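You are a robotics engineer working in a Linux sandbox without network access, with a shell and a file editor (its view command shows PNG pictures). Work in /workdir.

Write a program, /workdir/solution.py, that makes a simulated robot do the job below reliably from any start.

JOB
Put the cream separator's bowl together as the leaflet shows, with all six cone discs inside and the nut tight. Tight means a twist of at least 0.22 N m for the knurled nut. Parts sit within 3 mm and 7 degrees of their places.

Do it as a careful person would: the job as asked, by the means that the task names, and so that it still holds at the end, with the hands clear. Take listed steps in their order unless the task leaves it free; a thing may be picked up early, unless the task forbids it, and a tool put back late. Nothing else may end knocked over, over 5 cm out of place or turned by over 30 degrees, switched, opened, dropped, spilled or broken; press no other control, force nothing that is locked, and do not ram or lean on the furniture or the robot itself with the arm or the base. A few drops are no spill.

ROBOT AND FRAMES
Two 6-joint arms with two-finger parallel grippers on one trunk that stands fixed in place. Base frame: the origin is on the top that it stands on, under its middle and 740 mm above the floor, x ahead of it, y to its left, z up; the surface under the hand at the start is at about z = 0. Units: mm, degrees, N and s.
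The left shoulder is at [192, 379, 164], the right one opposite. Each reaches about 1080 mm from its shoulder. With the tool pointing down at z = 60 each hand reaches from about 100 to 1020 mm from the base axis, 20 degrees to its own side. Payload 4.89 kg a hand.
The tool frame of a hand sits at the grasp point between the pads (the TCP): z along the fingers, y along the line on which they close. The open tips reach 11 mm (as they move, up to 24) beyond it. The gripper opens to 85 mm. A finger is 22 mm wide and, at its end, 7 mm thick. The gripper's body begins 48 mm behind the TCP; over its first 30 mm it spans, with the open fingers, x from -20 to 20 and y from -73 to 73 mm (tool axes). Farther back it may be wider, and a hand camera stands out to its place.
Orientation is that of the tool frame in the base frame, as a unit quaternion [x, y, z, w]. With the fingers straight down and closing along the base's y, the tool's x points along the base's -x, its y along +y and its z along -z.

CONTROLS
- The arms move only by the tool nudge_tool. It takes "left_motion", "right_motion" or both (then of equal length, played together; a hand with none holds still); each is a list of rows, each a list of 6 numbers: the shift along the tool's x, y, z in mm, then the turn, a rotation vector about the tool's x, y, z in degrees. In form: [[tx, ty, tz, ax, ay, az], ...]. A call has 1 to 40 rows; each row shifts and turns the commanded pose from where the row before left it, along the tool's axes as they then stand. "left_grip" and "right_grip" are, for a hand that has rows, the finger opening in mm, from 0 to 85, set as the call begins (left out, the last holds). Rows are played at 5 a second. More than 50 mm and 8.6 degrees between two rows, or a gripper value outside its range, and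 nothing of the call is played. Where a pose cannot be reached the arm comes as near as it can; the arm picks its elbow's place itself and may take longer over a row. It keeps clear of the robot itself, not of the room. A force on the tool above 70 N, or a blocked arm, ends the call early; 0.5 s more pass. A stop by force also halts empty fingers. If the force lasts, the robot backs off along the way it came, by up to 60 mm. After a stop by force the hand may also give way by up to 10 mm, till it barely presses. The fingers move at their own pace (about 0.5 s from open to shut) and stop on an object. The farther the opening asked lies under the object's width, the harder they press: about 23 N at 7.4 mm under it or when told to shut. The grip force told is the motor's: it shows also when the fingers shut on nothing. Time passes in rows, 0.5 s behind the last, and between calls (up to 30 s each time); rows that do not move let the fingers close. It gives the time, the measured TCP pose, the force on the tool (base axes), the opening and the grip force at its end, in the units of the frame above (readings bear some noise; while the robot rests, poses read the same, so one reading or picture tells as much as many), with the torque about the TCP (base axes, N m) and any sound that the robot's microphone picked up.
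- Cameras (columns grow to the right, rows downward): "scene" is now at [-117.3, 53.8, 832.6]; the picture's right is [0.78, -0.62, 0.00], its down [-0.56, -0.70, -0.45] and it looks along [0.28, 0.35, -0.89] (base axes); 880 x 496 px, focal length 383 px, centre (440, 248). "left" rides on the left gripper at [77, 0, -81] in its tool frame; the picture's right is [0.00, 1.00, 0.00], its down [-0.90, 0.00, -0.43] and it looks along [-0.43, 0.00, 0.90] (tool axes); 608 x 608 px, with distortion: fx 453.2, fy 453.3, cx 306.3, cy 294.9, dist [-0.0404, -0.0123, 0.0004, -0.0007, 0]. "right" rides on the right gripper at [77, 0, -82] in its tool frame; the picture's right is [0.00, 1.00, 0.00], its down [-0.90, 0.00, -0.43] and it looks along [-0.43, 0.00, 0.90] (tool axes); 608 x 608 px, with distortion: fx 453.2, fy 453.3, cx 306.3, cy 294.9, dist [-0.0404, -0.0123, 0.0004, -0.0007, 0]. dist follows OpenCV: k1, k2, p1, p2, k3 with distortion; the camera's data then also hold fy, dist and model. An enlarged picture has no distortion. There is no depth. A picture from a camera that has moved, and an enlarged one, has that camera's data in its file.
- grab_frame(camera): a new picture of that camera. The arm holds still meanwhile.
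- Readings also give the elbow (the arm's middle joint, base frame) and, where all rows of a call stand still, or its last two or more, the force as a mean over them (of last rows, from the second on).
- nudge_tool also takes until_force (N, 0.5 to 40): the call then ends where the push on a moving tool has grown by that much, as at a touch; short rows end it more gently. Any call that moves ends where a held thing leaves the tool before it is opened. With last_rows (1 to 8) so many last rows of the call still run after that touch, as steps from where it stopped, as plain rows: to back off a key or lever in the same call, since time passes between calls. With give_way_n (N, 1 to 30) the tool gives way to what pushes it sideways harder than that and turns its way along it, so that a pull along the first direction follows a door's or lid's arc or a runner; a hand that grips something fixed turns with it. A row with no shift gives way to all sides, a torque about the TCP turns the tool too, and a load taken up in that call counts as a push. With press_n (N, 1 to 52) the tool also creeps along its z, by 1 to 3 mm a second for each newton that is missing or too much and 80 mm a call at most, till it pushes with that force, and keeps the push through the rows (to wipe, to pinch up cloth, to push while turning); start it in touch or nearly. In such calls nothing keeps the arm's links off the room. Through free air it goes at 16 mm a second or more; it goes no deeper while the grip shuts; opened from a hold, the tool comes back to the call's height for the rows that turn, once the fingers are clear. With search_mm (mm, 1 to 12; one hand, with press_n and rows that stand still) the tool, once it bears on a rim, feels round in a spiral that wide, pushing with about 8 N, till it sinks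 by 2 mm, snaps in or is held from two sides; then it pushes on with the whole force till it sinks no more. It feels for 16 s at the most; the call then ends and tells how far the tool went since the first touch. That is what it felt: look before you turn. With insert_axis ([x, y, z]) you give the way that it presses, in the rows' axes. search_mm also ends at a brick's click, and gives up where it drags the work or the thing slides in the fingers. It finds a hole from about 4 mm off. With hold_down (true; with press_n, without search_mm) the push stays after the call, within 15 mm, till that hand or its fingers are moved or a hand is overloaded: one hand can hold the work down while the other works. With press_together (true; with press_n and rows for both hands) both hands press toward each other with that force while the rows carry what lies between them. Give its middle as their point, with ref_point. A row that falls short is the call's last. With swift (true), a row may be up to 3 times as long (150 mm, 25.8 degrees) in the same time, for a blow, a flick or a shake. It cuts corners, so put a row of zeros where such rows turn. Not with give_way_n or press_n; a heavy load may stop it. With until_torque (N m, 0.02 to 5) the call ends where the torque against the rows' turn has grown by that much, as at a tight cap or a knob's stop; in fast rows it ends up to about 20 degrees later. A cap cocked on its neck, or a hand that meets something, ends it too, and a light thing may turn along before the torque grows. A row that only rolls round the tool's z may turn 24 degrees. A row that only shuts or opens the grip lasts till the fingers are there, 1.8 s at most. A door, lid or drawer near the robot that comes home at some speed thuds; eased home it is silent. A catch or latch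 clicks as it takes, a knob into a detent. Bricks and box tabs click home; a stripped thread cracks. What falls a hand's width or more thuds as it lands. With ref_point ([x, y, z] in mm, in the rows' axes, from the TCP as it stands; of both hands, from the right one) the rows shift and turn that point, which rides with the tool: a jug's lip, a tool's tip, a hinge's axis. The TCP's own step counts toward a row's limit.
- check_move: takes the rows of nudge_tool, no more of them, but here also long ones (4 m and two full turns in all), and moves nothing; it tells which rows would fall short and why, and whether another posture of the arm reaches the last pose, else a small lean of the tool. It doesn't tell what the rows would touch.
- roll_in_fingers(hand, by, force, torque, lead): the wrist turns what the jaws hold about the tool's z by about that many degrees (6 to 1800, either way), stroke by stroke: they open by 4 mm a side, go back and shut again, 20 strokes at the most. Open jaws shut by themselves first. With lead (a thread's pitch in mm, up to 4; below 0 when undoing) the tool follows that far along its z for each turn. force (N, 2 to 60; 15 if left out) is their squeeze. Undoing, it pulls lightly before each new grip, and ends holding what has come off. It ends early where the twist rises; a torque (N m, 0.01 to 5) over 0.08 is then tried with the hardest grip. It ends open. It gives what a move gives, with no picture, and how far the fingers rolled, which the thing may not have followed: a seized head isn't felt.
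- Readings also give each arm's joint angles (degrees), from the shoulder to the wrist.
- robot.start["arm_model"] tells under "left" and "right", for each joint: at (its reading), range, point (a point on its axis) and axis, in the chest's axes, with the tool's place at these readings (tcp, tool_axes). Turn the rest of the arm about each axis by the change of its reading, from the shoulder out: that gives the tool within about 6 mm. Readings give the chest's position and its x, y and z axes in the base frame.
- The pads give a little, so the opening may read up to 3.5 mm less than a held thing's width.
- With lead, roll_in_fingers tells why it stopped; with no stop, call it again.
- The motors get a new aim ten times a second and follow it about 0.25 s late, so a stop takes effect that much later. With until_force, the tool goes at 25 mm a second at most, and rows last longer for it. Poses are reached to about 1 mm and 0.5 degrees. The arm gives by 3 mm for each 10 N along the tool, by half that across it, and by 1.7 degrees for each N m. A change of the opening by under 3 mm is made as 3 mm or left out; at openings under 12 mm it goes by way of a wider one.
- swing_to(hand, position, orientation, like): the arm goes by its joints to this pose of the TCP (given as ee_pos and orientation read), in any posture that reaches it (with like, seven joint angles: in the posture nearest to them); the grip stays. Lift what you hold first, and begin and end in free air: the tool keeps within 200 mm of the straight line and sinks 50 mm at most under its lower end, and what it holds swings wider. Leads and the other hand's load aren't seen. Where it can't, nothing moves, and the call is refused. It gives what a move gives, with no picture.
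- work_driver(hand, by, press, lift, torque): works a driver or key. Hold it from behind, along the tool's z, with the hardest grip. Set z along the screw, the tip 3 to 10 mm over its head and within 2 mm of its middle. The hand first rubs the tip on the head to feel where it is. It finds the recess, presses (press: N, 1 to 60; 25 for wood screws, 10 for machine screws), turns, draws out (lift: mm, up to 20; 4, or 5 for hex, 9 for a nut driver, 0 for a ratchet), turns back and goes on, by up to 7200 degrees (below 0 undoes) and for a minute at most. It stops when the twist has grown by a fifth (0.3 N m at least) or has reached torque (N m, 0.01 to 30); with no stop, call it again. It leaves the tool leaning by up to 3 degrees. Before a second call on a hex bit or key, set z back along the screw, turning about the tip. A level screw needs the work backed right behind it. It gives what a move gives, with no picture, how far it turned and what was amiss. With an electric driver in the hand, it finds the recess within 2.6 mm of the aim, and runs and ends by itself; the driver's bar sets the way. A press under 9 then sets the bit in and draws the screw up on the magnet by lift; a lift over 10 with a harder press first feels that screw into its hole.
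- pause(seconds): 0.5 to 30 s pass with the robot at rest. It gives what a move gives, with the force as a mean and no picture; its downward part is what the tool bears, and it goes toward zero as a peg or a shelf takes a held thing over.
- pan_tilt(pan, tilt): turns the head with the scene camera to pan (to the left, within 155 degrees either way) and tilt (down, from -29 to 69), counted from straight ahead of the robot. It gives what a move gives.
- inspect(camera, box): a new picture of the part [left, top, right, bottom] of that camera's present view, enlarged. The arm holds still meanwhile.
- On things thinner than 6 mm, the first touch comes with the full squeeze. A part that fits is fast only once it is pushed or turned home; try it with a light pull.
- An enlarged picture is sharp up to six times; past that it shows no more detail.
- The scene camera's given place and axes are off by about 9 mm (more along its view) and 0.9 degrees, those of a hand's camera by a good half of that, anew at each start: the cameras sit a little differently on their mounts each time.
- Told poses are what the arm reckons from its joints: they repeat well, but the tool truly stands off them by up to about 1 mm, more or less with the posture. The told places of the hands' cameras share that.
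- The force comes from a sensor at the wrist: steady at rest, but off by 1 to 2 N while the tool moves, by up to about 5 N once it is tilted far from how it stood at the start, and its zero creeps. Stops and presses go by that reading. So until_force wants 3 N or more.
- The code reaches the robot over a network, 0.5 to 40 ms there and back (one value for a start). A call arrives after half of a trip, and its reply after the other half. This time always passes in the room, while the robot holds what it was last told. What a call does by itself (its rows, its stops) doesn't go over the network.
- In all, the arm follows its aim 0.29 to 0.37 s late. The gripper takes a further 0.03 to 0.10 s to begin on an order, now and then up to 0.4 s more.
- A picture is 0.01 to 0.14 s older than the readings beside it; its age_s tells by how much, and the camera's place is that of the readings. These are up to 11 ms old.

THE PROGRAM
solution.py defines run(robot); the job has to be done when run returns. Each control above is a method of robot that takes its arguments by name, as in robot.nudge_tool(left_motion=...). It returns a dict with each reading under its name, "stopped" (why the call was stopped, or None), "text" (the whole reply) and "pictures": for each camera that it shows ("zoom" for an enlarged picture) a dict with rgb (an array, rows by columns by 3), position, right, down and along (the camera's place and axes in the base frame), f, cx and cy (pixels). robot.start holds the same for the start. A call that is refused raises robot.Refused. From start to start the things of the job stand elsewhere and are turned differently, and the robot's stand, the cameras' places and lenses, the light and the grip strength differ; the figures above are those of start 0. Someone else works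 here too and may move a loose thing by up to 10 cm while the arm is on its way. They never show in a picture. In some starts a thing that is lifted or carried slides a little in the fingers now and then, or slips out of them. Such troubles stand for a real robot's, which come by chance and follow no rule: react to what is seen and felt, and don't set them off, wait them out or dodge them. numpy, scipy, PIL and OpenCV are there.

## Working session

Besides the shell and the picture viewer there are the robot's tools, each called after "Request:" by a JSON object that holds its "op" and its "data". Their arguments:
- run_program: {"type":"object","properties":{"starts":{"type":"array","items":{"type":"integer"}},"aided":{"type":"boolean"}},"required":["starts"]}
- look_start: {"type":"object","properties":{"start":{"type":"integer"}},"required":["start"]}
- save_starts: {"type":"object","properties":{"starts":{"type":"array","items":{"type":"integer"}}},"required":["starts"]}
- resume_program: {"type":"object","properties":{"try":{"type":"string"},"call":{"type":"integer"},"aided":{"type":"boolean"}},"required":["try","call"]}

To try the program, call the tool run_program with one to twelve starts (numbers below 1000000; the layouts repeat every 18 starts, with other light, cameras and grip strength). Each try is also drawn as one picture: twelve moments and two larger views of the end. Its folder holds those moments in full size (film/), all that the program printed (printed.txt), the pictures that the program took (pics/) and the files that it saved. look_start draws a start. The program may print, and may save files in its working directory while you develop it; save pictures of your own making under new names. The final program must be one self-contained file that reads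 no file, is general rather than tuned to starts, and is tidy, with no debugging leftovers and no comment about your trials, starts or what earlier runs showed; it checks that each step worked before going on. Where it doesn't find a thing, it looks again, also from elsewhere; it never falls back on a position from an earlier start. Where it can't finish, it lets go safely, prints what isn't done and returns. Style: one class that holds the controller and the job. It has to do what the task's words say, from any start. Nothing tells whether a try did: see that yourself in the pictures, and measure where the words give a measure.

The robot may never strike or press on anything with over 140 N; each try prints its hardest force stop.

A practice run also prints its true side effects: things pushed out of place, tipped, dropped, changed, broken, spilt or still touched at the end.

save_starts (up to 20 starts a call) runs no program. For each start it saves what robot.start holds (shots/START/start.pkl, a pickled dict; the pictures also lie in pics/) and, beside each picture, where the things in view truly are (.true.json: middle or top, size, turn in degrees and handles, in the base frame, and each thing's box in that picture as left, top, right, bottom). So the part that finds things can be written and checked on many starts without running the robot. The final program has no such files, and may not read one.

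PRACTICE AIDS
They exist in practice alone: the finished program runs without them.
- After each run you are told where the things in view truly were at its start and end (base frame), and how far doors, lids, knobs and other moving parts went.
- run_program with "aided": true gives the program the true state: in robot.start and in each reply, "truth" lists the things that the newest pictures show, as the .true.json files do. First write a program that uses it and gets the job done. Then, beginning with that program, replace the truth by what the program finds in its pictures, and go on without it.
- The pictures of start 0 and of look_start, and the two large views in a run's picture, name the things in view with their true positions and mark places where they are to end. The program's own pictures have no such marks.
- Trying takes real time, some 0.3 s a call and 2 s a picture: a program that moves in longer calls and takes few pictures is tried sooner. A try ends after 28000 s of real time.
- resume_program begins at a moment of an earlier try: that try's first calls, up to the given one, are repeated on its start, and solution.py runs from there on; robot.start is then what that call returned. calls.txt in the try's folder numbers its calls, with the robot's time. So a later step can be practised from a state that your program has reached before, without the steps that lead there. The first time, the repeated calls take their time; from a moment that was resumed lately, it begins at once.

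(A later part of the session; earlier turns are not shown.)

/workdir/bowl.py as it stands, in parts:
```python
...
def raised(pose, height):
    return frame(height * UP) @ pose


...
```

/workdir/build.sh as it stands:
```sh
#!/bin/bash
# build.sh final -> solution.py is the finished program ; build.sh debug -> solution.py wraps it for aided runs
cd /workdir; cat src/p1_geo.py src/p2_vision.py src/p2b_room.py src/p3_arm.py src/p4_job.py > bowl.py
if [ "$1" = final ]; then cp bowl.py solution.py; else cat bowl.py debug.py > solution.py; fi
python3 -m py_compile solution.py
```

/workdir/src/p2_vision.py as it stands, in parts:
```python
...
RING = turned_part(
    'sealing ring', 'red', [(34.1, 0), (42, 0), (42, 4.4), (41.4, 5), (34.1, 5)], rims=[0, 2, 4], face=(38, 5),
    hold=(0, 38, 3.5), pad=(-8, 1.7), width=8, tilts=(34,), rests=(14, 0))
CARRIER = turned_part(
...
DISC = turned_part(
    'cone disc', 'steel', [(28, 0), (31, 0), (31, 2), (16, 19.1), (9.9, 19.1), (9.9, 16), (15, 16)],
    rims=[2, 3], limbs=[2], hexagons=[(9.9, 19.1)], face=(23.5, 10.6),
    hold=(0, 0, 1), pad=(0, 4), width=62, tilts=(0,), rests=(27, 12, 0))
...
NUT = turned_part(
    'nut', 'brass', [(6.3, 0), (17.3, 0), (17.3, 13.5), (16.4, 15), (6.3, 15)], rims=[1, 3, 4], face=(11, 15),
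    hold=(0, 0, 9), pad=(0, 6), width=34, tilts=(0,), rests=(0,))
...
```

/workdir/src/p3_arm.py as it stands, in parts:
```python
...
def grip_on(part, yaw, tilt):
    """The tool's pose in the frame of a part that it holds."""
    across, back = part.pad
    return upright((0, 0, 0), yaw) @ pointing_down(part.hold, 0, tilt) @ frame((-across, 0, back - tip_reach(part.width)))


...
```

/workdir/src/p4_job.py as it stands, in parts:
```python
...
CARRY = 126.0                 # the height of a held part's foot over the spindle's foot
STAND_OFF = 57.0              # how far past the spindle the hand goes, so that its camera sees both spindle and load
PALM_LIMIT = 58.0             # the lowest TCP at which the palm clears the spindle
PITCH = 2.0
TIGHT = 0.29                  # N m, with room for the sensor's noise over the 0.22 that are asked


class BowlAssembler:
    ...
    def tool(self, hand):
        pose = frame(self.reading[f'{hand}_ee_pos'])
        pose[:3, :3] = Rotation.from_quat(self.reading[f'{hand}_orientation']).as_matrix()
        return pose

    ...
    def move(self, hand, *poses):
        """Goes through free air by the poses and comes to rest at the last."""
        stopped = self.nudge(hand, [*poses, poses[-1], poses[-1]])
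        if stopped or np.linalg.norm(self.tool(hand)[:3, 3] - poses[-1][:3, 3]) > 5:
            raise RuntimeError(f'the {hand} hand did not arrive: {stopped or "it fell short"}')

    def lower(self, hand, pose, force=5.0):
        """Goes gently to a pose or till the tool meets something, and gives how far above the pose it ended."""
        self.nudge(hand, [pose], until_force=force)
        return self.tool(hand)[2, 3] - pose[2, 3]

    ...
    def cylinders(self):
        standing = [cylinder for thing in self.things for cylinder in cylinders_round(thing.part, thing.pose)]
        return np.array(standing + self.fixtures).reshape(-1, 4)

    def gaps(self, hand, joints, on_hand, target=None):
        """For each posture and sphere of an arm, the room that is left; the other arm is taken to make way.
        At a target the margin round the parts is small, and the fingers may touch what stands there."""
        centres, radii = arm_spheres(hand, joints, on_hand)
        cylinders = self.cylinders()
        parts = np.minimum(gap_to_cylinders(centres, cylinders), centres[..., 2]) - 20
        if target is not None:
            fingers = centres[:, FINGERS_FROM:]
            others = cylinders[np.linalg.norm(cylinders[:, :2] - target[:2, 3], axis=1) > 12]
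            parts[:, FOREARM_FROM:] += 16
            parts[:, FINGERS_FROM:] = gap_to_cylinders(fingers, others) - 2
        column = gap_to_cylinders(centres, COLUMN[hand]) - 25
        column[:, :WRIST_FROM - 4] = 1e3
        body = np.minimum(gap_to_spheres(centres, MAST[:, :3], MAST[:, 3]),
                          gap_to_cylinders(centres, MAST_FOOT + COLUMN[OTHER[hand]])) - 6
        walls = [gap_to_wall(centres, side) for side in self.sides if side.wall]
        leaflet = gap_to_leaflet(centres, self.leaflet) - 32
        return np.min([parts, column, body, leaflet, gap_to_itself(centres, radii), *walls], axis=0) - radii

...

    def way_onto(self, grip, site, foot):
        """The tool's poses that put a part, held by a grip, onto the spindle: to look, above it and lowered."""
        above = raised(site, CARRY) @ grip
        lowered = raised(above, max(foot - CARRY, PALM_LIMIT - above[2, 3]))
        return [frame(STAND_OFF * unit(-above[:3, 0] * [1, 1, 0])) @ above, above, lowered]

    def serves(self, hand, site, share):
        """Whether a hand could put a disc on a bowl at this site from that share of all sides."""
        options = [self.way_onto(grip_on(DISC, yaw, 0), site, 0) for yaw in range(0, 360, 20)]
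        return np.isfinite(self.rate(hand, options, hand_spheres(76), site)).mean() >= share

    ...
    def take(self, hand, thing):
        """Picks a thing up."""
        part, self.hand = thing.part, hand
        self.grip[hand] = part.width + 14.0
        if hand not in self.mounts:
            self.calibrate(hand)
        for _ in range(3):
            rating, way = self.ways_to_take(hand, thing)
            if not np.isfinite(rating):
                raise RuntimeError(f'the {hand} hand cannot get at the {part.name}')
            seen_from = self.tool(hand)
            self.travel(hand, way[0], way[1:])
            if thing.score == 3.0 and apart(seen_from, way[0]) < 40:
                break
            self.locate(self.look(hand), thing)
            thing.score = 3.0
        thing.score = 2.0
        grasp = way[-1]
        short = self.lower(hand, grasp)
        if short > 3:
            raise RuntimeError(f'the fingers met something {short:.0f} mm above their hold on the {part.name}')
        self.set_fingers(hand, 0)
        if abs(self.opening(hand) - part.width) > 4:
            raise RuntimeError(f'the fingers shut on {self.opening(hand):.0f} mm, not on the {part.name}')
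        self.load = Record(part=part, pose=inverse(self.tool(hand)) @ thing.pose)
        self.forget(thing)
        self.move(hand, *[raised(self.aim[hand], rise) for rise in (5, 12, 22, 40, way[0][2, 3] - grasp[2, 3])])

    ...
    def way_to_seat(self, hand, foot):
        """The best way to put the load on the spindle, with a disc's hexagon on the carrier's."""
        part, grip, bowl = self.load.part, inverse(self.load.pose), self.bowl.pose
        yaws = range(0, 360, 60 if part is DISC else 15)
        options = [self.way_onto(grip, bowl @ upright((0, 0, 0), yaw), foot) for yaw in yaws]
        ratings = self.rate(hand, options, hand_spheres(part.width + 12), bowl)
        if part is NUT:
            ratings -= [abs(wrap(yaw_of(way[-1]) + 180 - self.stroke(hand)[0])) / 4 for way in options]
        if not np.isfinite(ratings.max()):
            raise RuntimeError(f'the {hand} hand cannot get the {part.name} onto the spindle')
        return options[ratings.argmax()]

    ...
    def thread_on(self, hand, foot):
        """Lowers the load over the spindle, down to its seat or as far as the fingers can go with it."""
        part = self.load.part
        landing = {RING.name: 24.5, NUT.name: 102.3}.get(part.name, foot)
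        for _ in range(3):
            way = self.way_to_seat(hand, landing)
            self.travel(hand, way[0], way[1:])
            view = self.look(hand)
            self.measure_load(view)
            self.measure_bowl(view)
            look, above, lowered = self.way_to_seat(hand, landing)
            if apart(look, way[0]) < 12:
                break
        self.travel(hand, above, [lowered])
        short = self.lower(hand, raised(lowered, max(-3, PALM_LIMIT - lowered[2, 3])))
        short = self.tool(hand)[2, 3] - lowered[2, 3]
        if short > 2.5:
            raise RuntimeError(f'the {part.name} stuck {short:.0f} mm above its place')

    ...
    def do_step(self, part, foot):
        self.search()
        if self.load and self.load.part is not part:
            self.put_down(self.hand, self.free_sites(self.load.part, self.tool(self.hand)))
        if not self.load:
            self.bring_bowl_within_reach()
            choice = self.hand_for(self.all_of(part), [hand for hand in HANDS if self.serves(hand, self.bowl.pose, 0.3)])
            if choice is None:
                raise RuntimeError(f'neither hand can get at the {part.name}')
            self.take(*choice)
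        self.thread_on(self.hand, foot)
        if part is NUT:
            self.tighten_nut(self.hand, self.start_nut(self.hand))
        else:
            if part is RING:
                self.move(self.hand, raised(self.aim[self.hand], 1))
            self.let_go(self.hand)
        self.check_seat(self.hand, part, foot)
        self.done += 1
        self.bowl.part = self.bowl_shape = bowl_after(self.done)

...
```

```bash
cd /workdir && cut -c1-260 runs/020_start28/log.txt | head -120
```

```text
  #1 pan_tilt {'pan': -20, 'tilt': 52} None
  #2 pic1 {'camera': 'scene'}
  #3 pan_tilt {'pan': 60, 'tilt': 52} None
  #4 pic2 {'camera': 'scene'}
  #5 pan_tilt {'pan': 20, 'tilt': 63} None
  #6 pic3 {'camera': 'scene'}
STEP 1 sealing ring call 6
  #7 pic4 {'camera': 'scene', 'box': [368, 183, 634, 333]}
NOTE top(138,42,0)0.95 nut(282,-204,0)0.90 seal(341,-88,14)0.90 hood(372,-333,0)0.89 cone(322,169,27)0.81 cone(322,267,27)0.81 base(273,23,0)0.79 disc(183,-109,0)0.79 cone(323,364,27)0.76 cone(225,169,27)0.76 cone(225,267,27)0.76 missing ['cone disc']
  #8 pic5 {'camera': 'scene', 'box': [327, 285, 593, 435]}
NOTE top(138,42,0)0.96 nut(282,-204,0)0.90 seal(341,-88,14)0.90 hood(372,-333,0)0.89 cone(322,169,27)0.81 cone(322,267,27)0.81 base(273,23,0)0.79 disc(183,-109,0)0.79 cone(323,364,27)0.76 cone(225,169,27)0.76 cone(225,267,27)0.76 missing ['cone disc']
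  #9 pic6 {'camera': 'scene', 'box': [327, 102, 593, 252]}
NOTE top(138,42,0)0.96 nut(282,-204,0)0.90 seal(341,-88,14)0.90 hood(372,-333,0)0.89 cone(322,169,27)0.82 cone(322,267,27)0.81 base(273,23,0)0.79 disc(183,-109,0)0.79 cone(323,364,27)0.76 cone(225,169,27)0.76 cone(225,267,27)0.76 missing ['cone disc']
  #10 t22.5 l rows14  [380.0, 446.6, 365.6] [-29. -27. 108.  81.  90.  65.] F [-0.2, -0.3, 0.3] Tz 0.0 w 85.2  
  #11 pic7 {'camera': 'left', 'box': [0, 0, 608, 608]}
NOTE top(138,42,0)0.96 nut(282,-204,0)0.90 seal(341,-88,14)0.90 hood(372,-333,0)0.89 cone(224,358,27)0.87 cone(318,357,27)0.84 cone(322,169,27)0.82 cone(322,267,27)0.81 base(273,23,0)0.79 disc(183,-109,0)0.79 cone(225,169,27)0.76 cone(225,267,27)0.76 missing [
TAKE right sealing ring [341.3 -87.8  14. ]
CALIBRATE right
  #12 t30.0 r rows11  [322.3, 51.1, 170.0] [ 46.  10. 106. 116.  90.  16.] F [0.7, 0.4, 0.2] Tz 0.01 w 21.9  
  #13 pic8 {'camera': 'right', 'box': [0, 0, 608, 608]}
      fit base [275.8  26.5  -0.9] lean 0.2 sup 0.95 like 0.88
      fit base [275.7  26.5   0. ] lean 0.0 sup 0.85 like 0.88
LOCATE base [275.7  26.5   0. ] lean 0.0 yaw 0.0 | err [ 2.7  7.5 -0.5] tilt 0 
  #14 t32.2 r rows5  [272.6, 22.8, 260.2] [ 48.  -1. 104. 103.  90.  18.] F [0.3, 1.0, -0.5] Tz 0.0 w 21.9  
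  #15 pic9 {'camera': 'right', 'box': [0, 0, 608, 608]}
      fit base [276.1  26.8  -1.1] lean 0.3 sup 0.93 like 0.89
      fit base [275.7  26.7   0. ] lean 0.0 sup 0.89 like 0.90
LOCATE base [275.7  26.7   0. ] lean 0.0 yaw -0.0 | err [ 2.7  7.7 -0.5] tilt 0 
  #16 t36.3 r rows14  [244.4, 72.4, 260.2] [ 55.   4.  99. 103.  90. -65.] F [0.0, 0.0, -0.2] Tz 0.01 w 21.9  
  #17 pic10 {'camera': 'right', 'box': [0, 0, 608, 608]}
      fit base [265.3  23.   -0.8] lean 0.5 sup 0.86 like 0.85
      fit base [265.3  22.8   0. ] lean 0.0 sup 0.80 like 0.83
LOCATE base [265.3  22.8   0. ] lean 0.0 yaw -0.0 | err [-7.7  3.8 -0.5] tilt 0 
  #18 t39.0 r rows6  [273.2, 23.6, 169.7] [ 49.   3. 114. 117.  90. -71.] F [0.2, -0.2, 0.5] Tz 0.02 w 21.9  
  #19 pic11 {'camera': 'right', 'box': [0, 0, 608, 608]}
      fit base [265.   22.7  -0.8] lean 0.0 sup 0.86 like 0.89
      fit base [265.1  22.5   0. ] lean 0.0 sup 0.81 like 0.89
LOCATE base [265.1  22.5   0. ] lean 0.0 yaw -0.0 | err [-7.9  3.5 -0.5] tilt 0 
  #20 t42.9 r rows14  [224.3, -5.8, 169.9] [  51.   -4.  120.  117.   90. -159.] F [1.2, 0.9, 0.0] Tz 0.0 w 21.9  
  #21 pic12 {'camera': 'right', 'box': [0, 0, 608, 608]}
      fit base [268.3  12.4  -0.5] lean 0.2 sup 0.85 like 0.88
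      fit base [268.4  12.3   0. ] lean 0.0 sup 0.78 like 0.87
LOCATE base [268.4  12.3   0. ] lean 0.0 yaw 0.0 | err [-4.6 -6.7 -0.5] tilt 0 
  #22 t45.2 r rows6  [273.2, 22.5, 259.8] [  48.   -2.  104.  103.   90. -162.] F [-0.1, 0.5, -0.7] Tz -0.01 w 21.9  
  #23 pic13 {'camera': 'right', 'box': [0, 0, 608, 608]}
      fit base [268.1  12.1  -0.5] lean 0.3 sup 0.85 like 0.84
      fit base [268.3  12.1   0. ] lean 0.0 sup 0.81 like 0.84
LOCATE base [268.3  12.1   0. ] lean 0.0 yaw -0.0 | err [-4.7 -6.9 -0.5] tilt 0 
      fit base [275.7  26.5  -0.9] lean 0.0 sup 0.89 like 0.88
      fit base [276.   26.8  -1.3] lean 0.0 sup 0.92 like 0.89
      fit base [265.2  22.9  -1. ] lean 0.0 sup 0.82 like 0.83
      fit base [265.   22.7  -0.8] lean 0.0 sup 0.86 like 0.89
      fit base [268.4  12.3  -0.7] lean 0.0 sup 0.80 like 0.88
      fit base [268.2  12.1  -0.5] lean 0.0 sup 0.82 like 0.84
   solve err 0.23 [272.1  19.3  -0. ]
      fit base [272.1  19.5   0. ] lean 0.0 sup 0.94 like 0.88
      fit base [272.3  19.5  -0.4] lean 0.0 sup 0.93 like 0.89
      fit base [272.3  19.1  -0.1] lean 0.0 sup 0.83 like 0.83
      fit base [272.2  19.2   0.1] lean 0.0 sup 0.86 like 0.89
      fit base [271.9  19.3   0.3] lean 0.0 sup 0.82 like 0.88
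      fit base [271.9  19.3   0.3] lean 0.0 sup 0.84 like 0.84
   solve err 0.22 [272.1  19.3  -0. ]
MOUNT [-4.3 -5.2 -3.4] [0.13, -0.06, 0.19]
  #24 t50.9 r rows18  [317.5, -117.4, 149.7] [  49.   -4.  134.  137.  123. -103.] F [1.7, 0.3, 1.2] Tz -0.04 w 21.9  
  #25 pic14 {'camera': 'right', 'box': [0, 0, 608, 608]}
      fit sealing ring [338.9 -90.6  13.4] lean 2.0 sup 0.89 like 0.90
      fit sealing ring [338.8 -90.5  14. ] lean 0.0 sup 0.81 like 0.90
LOCATE sealing ring [338.8 -90.5  14. ] lean 0.0 yaw 0.0 | err [-1.2 -0.5 -0.5] tilt 0 
  #26 t52.7 r rows3  [314.6, -120.2, 149.7] [  50.   -4.  134.  136.  123. -102.] F [1.1, 0.0, -0.3] Tz -0.01 w 21.9  
  #27 t57.7 r rows3 {'until_force': 5.0} [314.5, -120.5, 41.4] [  50.   12.  140.  160.  123. -102.] F [1.7, 0.0, 0.6] Tz -0.03 w 21.9  
  #28 t59.2 r rows3  [314.3, -120.5, 41.4] [  50.   12.  141.  160.  124. -102.] F [1.5, -0.1, 0.8] Tz -0.02 w 6.3  
  #29 t61.0 r rows8  [314.3, -120.5, 140.2] [  50.   -3.  135.  138.  123. -103.] F [1.2, 0.1, 0.4] Tz -0.01 w 0.0 stopped in row 6 (right hand): the held thing left the tool; the commanded pose is now the measured one 
TROUBLE the sealing ring slipped out of the fingers
  #30 t62.5 r rows3  [314.4, -120.5, 140.4] [  50.   -3.  135.  138.  123. -103.] F [1.4, 0.2, 0.2] Tz -0.03 w 12.0  
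  #31 t64.0 r rows4  [314.5, -120.3, 189.6] [  50.   -9.  130.  129.  123. -103.] F [1.8, 0.9, 0.0] Tz -0.09 w 12.0  
STEP 1 sealing ring call 31
  #32 pan_tilt {'pan': 60, 'tilt': 52} None
  #33 pic15 {'camera': 'scene', 'box': [450, 346, 716, 496]}
NOTE base(272,19,0)2.00 top(138,42,0)0.96 seal(327,-92,14)0.90 nut(282,-204,0)0.90 hood(372,-333,0)0.89 cone(224,358,27)0.87 cone(318,357,27)0.84 cone(322,169,27)0.82 cone(322,267,27)0.81 disc(183,-109,0)0.79 cone(221,163,27)0.77 cone(225,267,27)0.76 missing [
TROUBLE neither hand can get at the sealing ring
  #34 t71.5 r rows3  [314.5, -120.4, 189.5] [  50.   -9.  130.  129.  123. -103.] F [1.9, 0.8, 0.1] Tz -0.09 w 12.0  
STEP 1 sealing ring call 34
TROUBLE neither hand can get at the sealing ring
  #35 t73.4 r rows3  [314.8, -120.2, 190.3] [  50.   -9.  130.  128.  123. -103.] F [1.8, 0.6, -0.2] Tz -0.07 w 12.0  
STEP 1 sealing ring call 35
TROUBLE neither hand can get at the sealing ring
  #36 t75.3 r rows3  [314.8, -120.2, 190.3] [  50.   -9.  130.  128.  123. -103.] F [1.9, 0.6, -0.1] Tz -0.08 w 12.0  
STEP 1 sealing ring call 36
TROUBLE neither hand can get at the sealing ring
  #37 t77.3 r rows3  [314.8, -120.2, 190.3] [  50.   -9.  130.  128.  123. -103.] F [1.8, 0.8, -0.1] Tz -0.09 w 12.0  
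STEP 1 sealing ring call 37
TROUBLE neither hand can get at the sealing ring
  #38 t79.2 r rows3  [314.8, -120.2, 190.3] [  50.   -9.  130.  128.  123. -103.] F [1.9, 0.7, 0.0] Tz -0.08 w 12.0  
```

```bash
cd /workdir && python3 - <<'EOF'
s=open('src/p4_job.py').read()
s=s.replace('''            others = cylinders[np.linalg.norm(cylinders[:, :2] - target[:2, 3], axis=1) > 12]
''','''            others = cylinders[(np.linalg.norm(cylinders[:, :2] - target[:2, 3], axis=1) > 12)
                               & (cylinders[:, 3] > target[2, 3] + 1)]
''')
s=s.replace('''PALM_LIMIT = 58.0             # the lowest TCP at which the palm clears the spindle
''','''PALM_LIMIT = 58.0             # the lowest TCP at which the palm clears the spindle
BOSS_LIMIT = 52.0             # the lowest TCP at which the fingers that hold the ring clear the base's boss
THREAD_TOP = 102.3            # the height of the nut's foot where it meets the thread
''')
s=s.replace('''    def way_onto(self, grip, site, foot):
        """The tool's poses that put a part, held by a grip, onto the spindle: to look, above it and lowered."""
        above = raised(site, CARRY) @ grip
        lowered = raised(above, max(foot - CARRY, PALM_LIMIT - above[2, 3]))
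''','''    def way_onto(self, part, grip, site, foot):
        """The tool's poses that put a part, held by a grip, onto the spindle: to look, above it and lowered."""
        above = raised(site, CARRY) @ grip
        lowered = raised(above, max(foot - CARRY, (BOSS_LIMIT if part is RING else PALM_LIMIT) - above[2, 3]))
''')
s=s.replace("self.way_onto(grip_on(DISC, yaw, 0), site, 0)","self.way_onto(DISC, grip_on(DISC, yaw, 0), site, 0)")
s=s.replace("self.way_onto(grip, bowl @","self.way_onto(part, grip, bowl @")
s=s.replace('''        landing = {RING.name: 24.5, NUT.name: 102.3}.get(part.name, foot)
''','''        goal = (THREAD_TOP if part is NUT else foot) - 2
''').replace("self.way_to_seat(hand, landing)","self.way_to_seat(hand, goal)")
s=s.replace('''        short = self.lower(hand, raised(lowered, max(-3, PALM_LIMIT - lowered[2, 3])))
        short = self.tool(hand)[2, 3] - lowered[2, 3]
        if short > 2.5:
''','''        short = self.lower(hand, lowered)
        if short > 4.5:
''')
s=s.replace("        if short > 3:\n","        if short > 4.5:\n")
s=s.replace('''            if part is RING:
                self.move(self.hand, raised(self.aim[self.hand], 1))
''','')
open('src/p4_job.py','w').write(s)
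s=open('src/p2_vision.py').read()
s=s.replace("hold=(0, 38, 3.5), pad=(-8, 1.7)","hold=(0, 38, 2.0), pad=(-7.5, 3.0)")
open('src/p2_vision.py','w').write(s)
EOF
./build.sh debug
```

```text
(no output)
```

Request:
{"op": "run_program", "data": {"starts": [28], "aided": true}}

```text
start 28: the program ran to its end; ended at 593 s after 244 calls; force stops 0; side effects: none; picture: runs/021_start28/film.png
truly, at the start (base frame, mm): separator bowl base middle [273.0, 19.0, 52.0], turned 5.0 degrees; cone disc middle [224.0, 164.0, 36.0], turned -90.0 degrees; cone disc middle [224.0, 260.0, 36.0], turned -79.0 degrees; cone disc middle [320.0, 164.0, 36.0], turned -57.0 degrees; cone disc middle [320.0, 260.0, 36.0], turned -46.0 degrees; cone disc middle [320.0, 356.0, 36.0], turned -35.0 degrees; disc carrier middle [184.0, -111.0, 25.0], turned 48.0 degrees; top disc middle [139.0, 38.0, 17.0], turned -113.0 degrees; sealing ring middle [340.0, -90.0, 17.0], turned -90.0 degrees; bowl hood middle [372.0, -333.0, 36.0], turned 42.0 degrees; knurled nut middle [282.0, -205.0, 8.0], turned 55.0 degrees; leaflet middle [575.0, 122.0, 133.0], turned -76.0 degrees
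truly, at the end (base frame, mm): separator bowl base middle [274.0, 19.0, 52.0], turned -79.0 degrees; cone disc middle [274.0, 19.0, 47.0], turned -147.0 degrees; cone disc middle [274.0, 19.0, 51.0], turned -81.0 degrees; sealing ring middle [275.0, 20.0, 16.0], turned -155.0 degrees; bowl hood middle [275.0, 19.0, 55.0], turned -170.0 degrees; knurled nut middle [274.0, 19.0, 98.0], turned -47.0 degrees; leaflet middle [575.0, 122.0, 133.0], turned -76.0 degrees
[call 236] Step 11: the nut did not come tight.
While backing off: the right hand did not arrive: it fell short.
[call 239] Step 11: neither hand can get at the nut.
[call 240] Step 11: neither hand can get at the nut.
[call 241] Step 11: neither hand can get at the nut.
[call 242] Step 11: neither hand can get at the nut.
[call 243] Step 11: neither hand can get at the nut.
Not done: nut
calls 244 pics 46 sim 592.7 real 1473 cpu 47
```

```bash
cd /workdir && cut -c1-230 runs/021_start28/log.txt | sed -n '/MOUNT/,$p' | head -130
```

```text
MOUNT [-5.  -5.2 -3.6] [0.15, 0.07, 0.31]
  #24 t54.5 r rows18  [317.2, -117.1, 150.5] [  50.   -4.  133.  136.  123. -102.] F [0.9, 0.4, 0.3] Tz -0.02 w 21.9  
  #25 pic14 {'camera': 'right', 'box': [0, 0, 608, 608]}
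      fit sealing ring [339.2 -90.2  13.7] lean 1.9 sup 0.84 like 0.91
      fit sealing ring [339.1 -90.1  14. ] lean 0.0 sup 0.80 like 0.91
LOCATE sealing ring [339.1 -90.1  14. ] lean 0.0 yaw 0.1 | err [-0.9 -0.1 -0.5] tilt 0 
  #26 t56.3 r rows3  [315.2, -119.8, 150.5] [  50.   -4.  134.  136.  123. -102.] F [0.9, 0.8, -0.1] Tz -0.05 w 21.9  
  #27 t61.4 r rows3 {'until_force': 5.0} [314.5, -120.2, 39.6] [  50.   13.  140.  160.  124. -102.] F [1.0, -0.2, 3.5] Tz -0.06 w 21.9  
  #28 t62.9 r rows3  [314.7, -119.8, 39.8] [  50.   13.  141.  160.  123. -102.] F [1.9, -0.6, 4.0] Tz -0.03 w 7.5  
  #29 t65.2 r rows8  [314.3, -120.2, 150.4] [  50.   -5.  134.  136.  123. -102.] F [1.5, -0.4, -0.3] Tz 0.01 w 7.2  
  #30 t67.5 r rows8  [201.0, -1.3, 151.6] [ 72.   3. 124. 130. 124. -94.] F [2.0, -0.5, 0.0] Tz 0.04 w 7.2  
  #31 pic15 {'camera': 'right', 'box': [0, 0, 608, 608]}
      fit sealing ring [213.5  35.1 125.6] lean 0.7 sup 0.92 like 0.90
LOAD moved [-2.9  2.2 -0.2] [ 0.5  0.5 -0.1] sealing ring [213.5  35.1 125.6] lean 0.7 yaw 14.9 | err [-0.4  0.1 -0.9] tilt 0 
      fit base [271.9  19.    0. ] lean 0.0 sup 0.80 like 0.84
BOWL base [271.6  19.    0. ] lean 0.0 yaw -0.0 | err [-1.4  0.  -0.5] tilt 0 
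  #32 t69.2 r rows4  [259.3, -17.2, 151.4] [  64.    3.  127.  137.  124. -103.] F [1.0, -0.1, 0.7] Tz 0.03 w 7.2  
  #33 t73.9 r rows3 {'until_force': 5.0} [258.9, -17.4, 52.1] [  64.   16.  132.  156.  124. -103.] F [1.7, 0.1, 0.4] Tz 0.0 w 7.2  
  #34 t75.4 r rows3  [258.8, -17.5, 52.0] [  64.   16.  132.  156.  124. -104.] F [2.0, -0.5, 0.8] Tz 0.04 w 14.1  
  #35 t77.3 r rows6  [258.3, -18.0, 190.0] [  64.   -1.  124.  131.  124. -104.] F [1.3, -0.5, -0.4] Tz 0.04 w 14.1  
  #36 pic16 {'camera': 'right', 'box': [0, 0, 608, 608]}
      fit sealing ring [271.8  19.3  15.8] lean 4.3 sup 0.86 like 0.94
SEAT [('sealing ring', [273.0, 20.0, 17.0], 14.0, 0)]
STEP 2 disc carrier call 36
TAKE right disc carrier [ 182.8 -108.5    0. ]
  #37 t80.8 r rows10  [182.6, -108.2, 150.1] [  45.  -20.  136.  116.   90. -105.] F [1.1, -0.2, -0.9] Tz 0.0 w 33.3  
  #38 pic17 {'camera': 'right', 'box': [0, 0, 608, 608]}
      fit disc carrier [ 183.5 -111.3   -0.2] lean 0.1 sup 0.96 like 0.89
      fit disc carrier [ 183.6 -111.2    0. ] lean 0.0 sup 0.96 like 0.89
LOCATE disc carrier [ 183.6 -111.2    0. ] lean 0.0 yaw -12.7 | err [-0.4 -0.2 -0.5] tilt 0 dyaw -0.7
  #39 t82.8 r rows4  [184.0, -111.4, 149.8] [ 44. -20. 136. 116.  90. -93.] F [0.2, 0.4, -0.5] Tz 0.01 w 33.3  
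  #40 t87.7 r rows3 {'until_force': 5.0} [183.1, -111.5, 47.0] [ 44.  -7. 146. 139.  90. -93.] F [0.8, 0.2, -0.2] Tz 0.01 w 33.3  
  #41 t89.1 r rows3  [183.0, -111.6, 47.0] [ 44.  -7. 146. 140.  90. -93.] F [0.0, 0.3, 0.1] Tz 0.01 w 18.9  
  #42 t91.4 r rows8  [182.9, -111.8, 149.4] [ 44. -21. 136. 116.  90. -93.] F [-0.6, 0.4, -2.2] Tz 0.01 w 18.9  
  #43 t95.0 r rows14  [222.6, -10.5, 172.8] [  50.   -4.  121.  116.   90. -159.] F [-0.1, 0.0, -1.3] Tz 0.02 w 18.9  
  #44 pic18 {'camera': 'right', 'box': [0, 0, 608, 608]}
      fit disc carrier [222.3 -10.4 126. ] lean 0.3 sup 0.97 like 0.96
LOAD moved [-0.6 -0.3  0.2] [-0.1  0.2  0.4] disc carrier [222.3 -10.4 126. ] lean 0.3 yaw 60.2 | err [-0.6 -0.3  0.5] tilt 0 dyaw 0.2
      fit base [272.   19.3   0. ] lean 0.0 sup 0.76 like 0.91
BOWL base [272.1  19.2   0. ] lean 0.0 yaw -0.0 | err [-0.9  0.2 -0.5] tilt 0 
  #45 t96.8 r rows4  [272.4, 18.4, 172.8] [  48.    2.  114.  117.   90. -162.] F [-0.2, -0.4, -1.7] Tz 0.02 w 18.9  
  #46 t101.8 r rows3 {'until_force': 5.0} [273.1, 19.0, 71.0] [  48.   11.  122.  134.   90. -162.] F [-0.1, 0.5, -1.4] Tz 0.01 w 18.9 stopped in row 3 (right hand): the force on the tool changed by as much as was asked; the comma
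  #47 t103.3 r rows3  [273.1, 19.1, 71.0] [  48.   11.  122.  134.   90. -161.] F [0.3, 0.1, 0.5] Tz 0.02 w 30.9  
  #48 t105.0 r rows5  [272.5, 19.4, 189.7] [  48.    1.  112.  114.   90. -161.] F [0.8, 0.6, -0.6] Tz 0.0 w 30.9  
  #49 pic19 {'camera': 'right', 'box': [0, 0, 608, 608]}
      fit disc carrier [273.1  19.6  23.4] lean 0.0 sup 0.90 like 0.83
SEAT [('disc carrier', [273.0, 20.0, 49.0], 24.0, 0)]
STEP 3 cone disc call 49
TAKE right cone disc [224.5 169.3  27. ]
PLAN left True [[-58, -30, 106, 76, 90, 132], [-144, -12, 30, 18, 90, 0]] 0.0s
  #50 t112.1 l rows27  [30.7, 605.5, 709.9] [-145.  -12.   30.   18.   90.   -1.] F [-0.2, 0.0, -0.1] Tz -0.01 w 85.2  
  #51 t114.4 r rows8  [224.1, 169.1, 149.5] [  62.   20.   96.  116.   90. -158.] F [-0.6, 0.3, 0.4] Tz 0.02 w 75.9  
  #52 pic20 {'camera': 'right', 'box': [0, 0, 608, 608]}
      fit cone disc [224.  163.9  27.3] lean 0.2 sup 0.98 like 0.91
      fit cone disc [223.8 163.7  27. ] lean 0.0 sup 0.99 like 0.91
LOCATE cone disc [223.8 163.7  27. ] lean 0.0 yaw -29.9 | err [-0.2 -0.3  0.5] tilt 0 dyaw 0.1
  #53 t116.4 r rows3  [223.4, 164.3, 149.5] [  62.   19.   97.  116.   90. -158.] F [-0.1, -0.4, 0.4] Tz 0.01 w 75.9  
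  #54 t121.3 r rows3 {'until_force': 5.0} [222.7, 163.9, 42.8] [  62.   27.  104.  131.   90. -159.] F [-0.2, 0.7, 0.2] Tz 0.03 w 75.9  
  #55 t122.8 r rows3  [222.7, 163.9, 42.8] [  62.   27.  104.  131.   90. -159.] F [0.2, 0.8, 0.3] Tz 0.02 w 61.5  
  #56 t125.1 r rows8  [223.6, 163.9, 150.1] [  62.   19.   97.  116.   90. -159.] F [1.0, 0.0, -1.8] Tz 0.0 w 61.5  
  #57 t128.6 r rows14  [235.7, 63.1, 141.6] [ 55.   8. 113. 121.  90. -75.] F [0.9, 1.0, 0.3] Tz 0.02 w 61.5  
  #58 pic21 {'camera': 'right', 'box': [0, 0, 608, 608]}
      fit cone disc [235.9  63.  125.8] lean 0.6 sup 0.98 like 0.90
LOAD moved [-1.1 -0.2  0. ] [0.1 0.8 0.1] cone disc [235.9  63.  125.8] lean 0.6 yaw -119.8 | err [-0.2 -0.1  0.4] tilt 1 dyaw 0.2
      fit base [272.5  19.2   0. ] lean 0.0 sup 0.54 like 0.90
BOWL base [272.5  19.3   0. ] lean 0.0 yaw 1.7 | err [-0.5  0.3 -0.5] tilt 0 
   carrier dyaw 2.7
  #59 t130.8 r rows4  [272.6, 19.3, 141.0] [ 48.   5. 116. 121.  90. -83.] F [0.9, 0.0, -1.1] Tz 0.0 w 61.5  
  #60 t134.8 r rows2 {'until_force': 5.0} [272.5, 19.5, 57.8] [ 48.  13. 122. 134.  90. -84.] F [0.6, 0.2, -0.3] Tz 0.03 w 61.5  
  #61 t136.3 r rows3  [272.5, 19.5, 57.7] [ 48.  13. 122. 134.  90. -84.] F [0.3, 0.1, -0.2] Tz 0.02 w 74.7  
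  #62 t138.0 r rows5  [273.2, 19.9, 189.7] [ 48.   2. 112. 113.  90. -84.] F [-0.5, 0.7, -0.5] Tz 0.01 w 74.7  
  #63 pic22 {'camera': 'right', 'box': [0, 0, 608, 608]}
      fit cone disc [273.   18.5  27.3] lean 0.7 sup 0.87 like 0.86
SEAT [('cone disc', [273.0, 19.0, 35.0], 26.0, 0)]
STEP 4 cone disc call 63
TAKE right cone disc [322.  169.3  27. ]
  #64 t141.3 r rows9  [322.3, 169.5, 149.3] [ 54.  24.  90. 114.  90. -86.] F [0.3, 0.6, -0.7] Tz 0.02 w 74.7  
  #65 pic23 {'camera': 'right', 'box': [0, 0, 608, 608]}
      fit cone disc [319.7 163.8  26.9] lean 0.1 sup 0.99 like 0.93
      fit cone disc [319.8 163.8  27. ] lean 0.0 sup 0.99 like 0.93
LOCATE cone disc [319.8 163.8  27. ] lean 0.0 yaw 3.0 | err [-0.2 -0.2  0.6] tilt 0 dyaw 0.0
  #66 t143.3 r rows3  [319.5, 163.7, 149.4] [ 54.  23.  91. 115.  90. -89.] F [0.7, 0.5, -0.1] Tz 0.01 w 74.7  
  #67 t148.2 r rows3 {'until_force': 5.0} [319.8, 163.2, 42.9] [ 54.  31.  98. 129.  90. -89.] F [0.5, 0.1, 0.6] Tz 0.02 w 74.7  
  #68 t149.7 r rows3  [319.7, 163.3, 43.1] [ 54.  31.  98. 128.  90. -89.] F [0.7, -0.1, 1.0] Tz 0.02 w 61.5  
  #69 t152.0 r rows8  [320.2, 163.3, 149.9] [ 54.  23.  91. 114.  90. -89.] F [0.0, 0.3, -0.7] Tz 0.0 w 61.5  
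  #70 t155.1 r rows12  [280.5, 75.7, 142.4] [ 52.  12. 108. 120.  90. -30.] F [0.3, 0.9, -0.5] Tz 0.0 w 61.5  
  #71 pic24 {'camera': 'right', 'box': [0, 0, 608, 608]}
      fit cone disc [280.7  76.3 126. ] lean 0.2 sup 0.95 like 0.84
LOAD moved [-0.5 -0.1 -0.3] [-0.   0.2 -0. ] cone disc [280.7  76.3 126. ] lean 0.2 yaw -58.4 | err [-0.3  0.3 -0.4] tilt 0 dyaw -0.4
      fit base [272.7  19.1   0. ] lean 0.0 sup 0.63 like 0.91
BOWL base [272.7  19.1   0. ] lean 0.0 yaw 5.2 | err [-0.3  0.1 -0.5] tilt 0 
   carrier dyaw 5.2
  #72 t157.5 r rows5  [272.3, 18.3, 142.8] [ 48.   4. 117. 121.  90. -37.] F [0.4, 0.4, -0.8] Tz 0.01 w 61.5  
  #73 t161.6 r rows2 {'until_force': 5.0} [272.7, 18.4, 58.1] [ 48.  13. 123. 135.  90. -37.] F [0.1, 0.3, -0.1] Tz 0.01 w 61.2  
  #74 t163.1 r rows3  [272.7, 18.3, 58.1] [ 48.  13. 123. 135.  90. -37.] F [0.1, 0.3, 0.1] Tz 0.02 w 74.4  
  #75 t164.8 r rows5  [272.1, 18.7, 189.6] [ 48.   1. 112. 114.  90. -37.] F [0.8, -0.2, -0.6] Tz 0.01 w 74.4  
  #76 pic25 {'camera': 'right', 'box': [0, 0, 608, 608]}
      fit cone disc [272.3  18.6  30.4] lean 0.3 sup 0.89 like 0.86
SEAT [('cone disc', [273.0, 19.0, 35.0], 26.0, 0), ('cone disc', [273.0, 19.0, 39.0], 30.0, 0)]
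STEP 5 cone disc call 76
TAKE right cone disc [226.8 264.7  27. ]
  #77 t168.8 r rows13  [226.2, 265.0, 150.2] [ 65.  32.  78. 110.  90.  15.] F [0.5, -0.5, -0.6] Tz 0.01 w 77.1  
  #78 pic26 {'camera': 'right', 'box': [0, 0, 608, 608]}
      fit cone disc [223.8 259.7  26.3] lean 0.2 sup 1.00 like 0.91
      fit cone disc [223.7 259.6  27. ] lean 0.0 sup 1.00 like 0.91
LOCATE cone disc [223.7 259.6  27. ] lean 0.0 yaw -18.9 | err [-0.3 -0.4  0.5] tilt 0 dyaw 0.1
  #79 t170.8 r rows3  [223.7, 259.6, 150.0] [ 65.  31.  79. 110.  90.  14.] F [0.3, 0.9, -0.6] Tz 0.0 w 77.1  
  #80 t175.8 r rows3 {'until_force': 5.0} [223.6, 259.6, 43.0] [ 65.  38.  86. 124.  90.  14.] F [0.2, -0.3, 0.1] Tz 0.01 w 77.1  
  #81 t177.5 r rows3  [223.6, 259.6, 43.1] [ 65.  38.  86. 124.  90.  14.] F [0.2, 0.2, -0.2] Tz 0.01 w 61.5  
  #82 t179.8 r rows8  [223.8, 259.7, 150.1] [ 65.  31.  80. 111.  90.  14.] F [0.5, -0.5, -1.8] Tz 0.0 w 61.5  
  #83 t182.5 r rows10  [286.6, 74.4, 141.9] [ 51.  12. 108. 120.  90. -24.] F [-0.4, 0.3, -0.9] Tz 0.01 w 61.5  
  #84 pic27 {'camera': 'right', 'box': [0, 0, 608, 608]}
      fit cone disc [286.8  74.5 125.5] lean 0.4 sup 0.96 like 0.84
LOAD moved [ 0.1  0.1 -0.3] [-0.1 -0.1 -0.1] cone disc [286.8  74.5 125.5] lean 0.4 yaw 5.1 | err [-0.2 -0.5  0. ] tilt 0 dyaw 0.1
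      fit base [272.5  18.8   0. ] lean 0.0 sup 0.71 like 0.92
BOWL base [272.5  19.    0. ] lean 0.0 yaw 2.2 | err [-0.5 -0.  -0.5] tilt 0 
   carrier dyaw 2.2
  #85 t184.9 r rows5  [272.8, 19.4, 142.7] [ 48.   5. 117. 121.  90. -24.] F [0.1, 0.0, -0.7] Tz 0.01 w 61.5  
  #86 t189.0 r rows2 {'until_force': 5.0} [272.5, 18.9, 58.0] [ 48.  13. 123. 136.  90. -24.] F [0.3, 0.4, 0.5] Tz 0.02 w 61.5  
  #87 t190.5 r rows3  [272.5, 18.9, 57.9] [ 48.  13. 123. 136.  90. -24.] F [0.3, 0.3, 0.8] Tz 0.02 w 74.4  
  #88 t192.2 r rows5  [272.8, 19.1, 190.2] [ 48.   1. 112. 114.  90. -24.] F [-0.1, -0.1, -1.1] Tz 0.0 w 74.4  
  #89 pic28 {'camera': 'right', 'box': [0, 0, 608, 608]}
      fit cone disc [272.2  19.4  33.8] lean 0.1 sup 0.91 like 0.81
SEAT [('cone disc', [273.0, 19.0, 35.0], 26.0, 0), ('cone disc', [273.0, 19.0, 43.0], 34.0, 0), ('cone disc', [273.0, 19.0, 39.0], 30.0, 0)]
STEP 6 cone disc call 89
TAKE right cone disc [322.3 266.6  27. ]
  #90 t196.1 r rows13  [322.8, 266.2, 149.6] [ 59.  36.  72. 107.  90. -11.] F [0.8, 0.3, -0.1] Tz 0.0 w 74.4  
  #91 pic29 {'camera': 'right', 'box': [0, 0, 608, 608]}
      fit cone disc [319.7 259.8  26.6] lean 0.1 sup 0.99 like 0.90
      fit cone disc [319.6 259.6  27. ] lean 0.0 sup 0.98 like 0.90
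```

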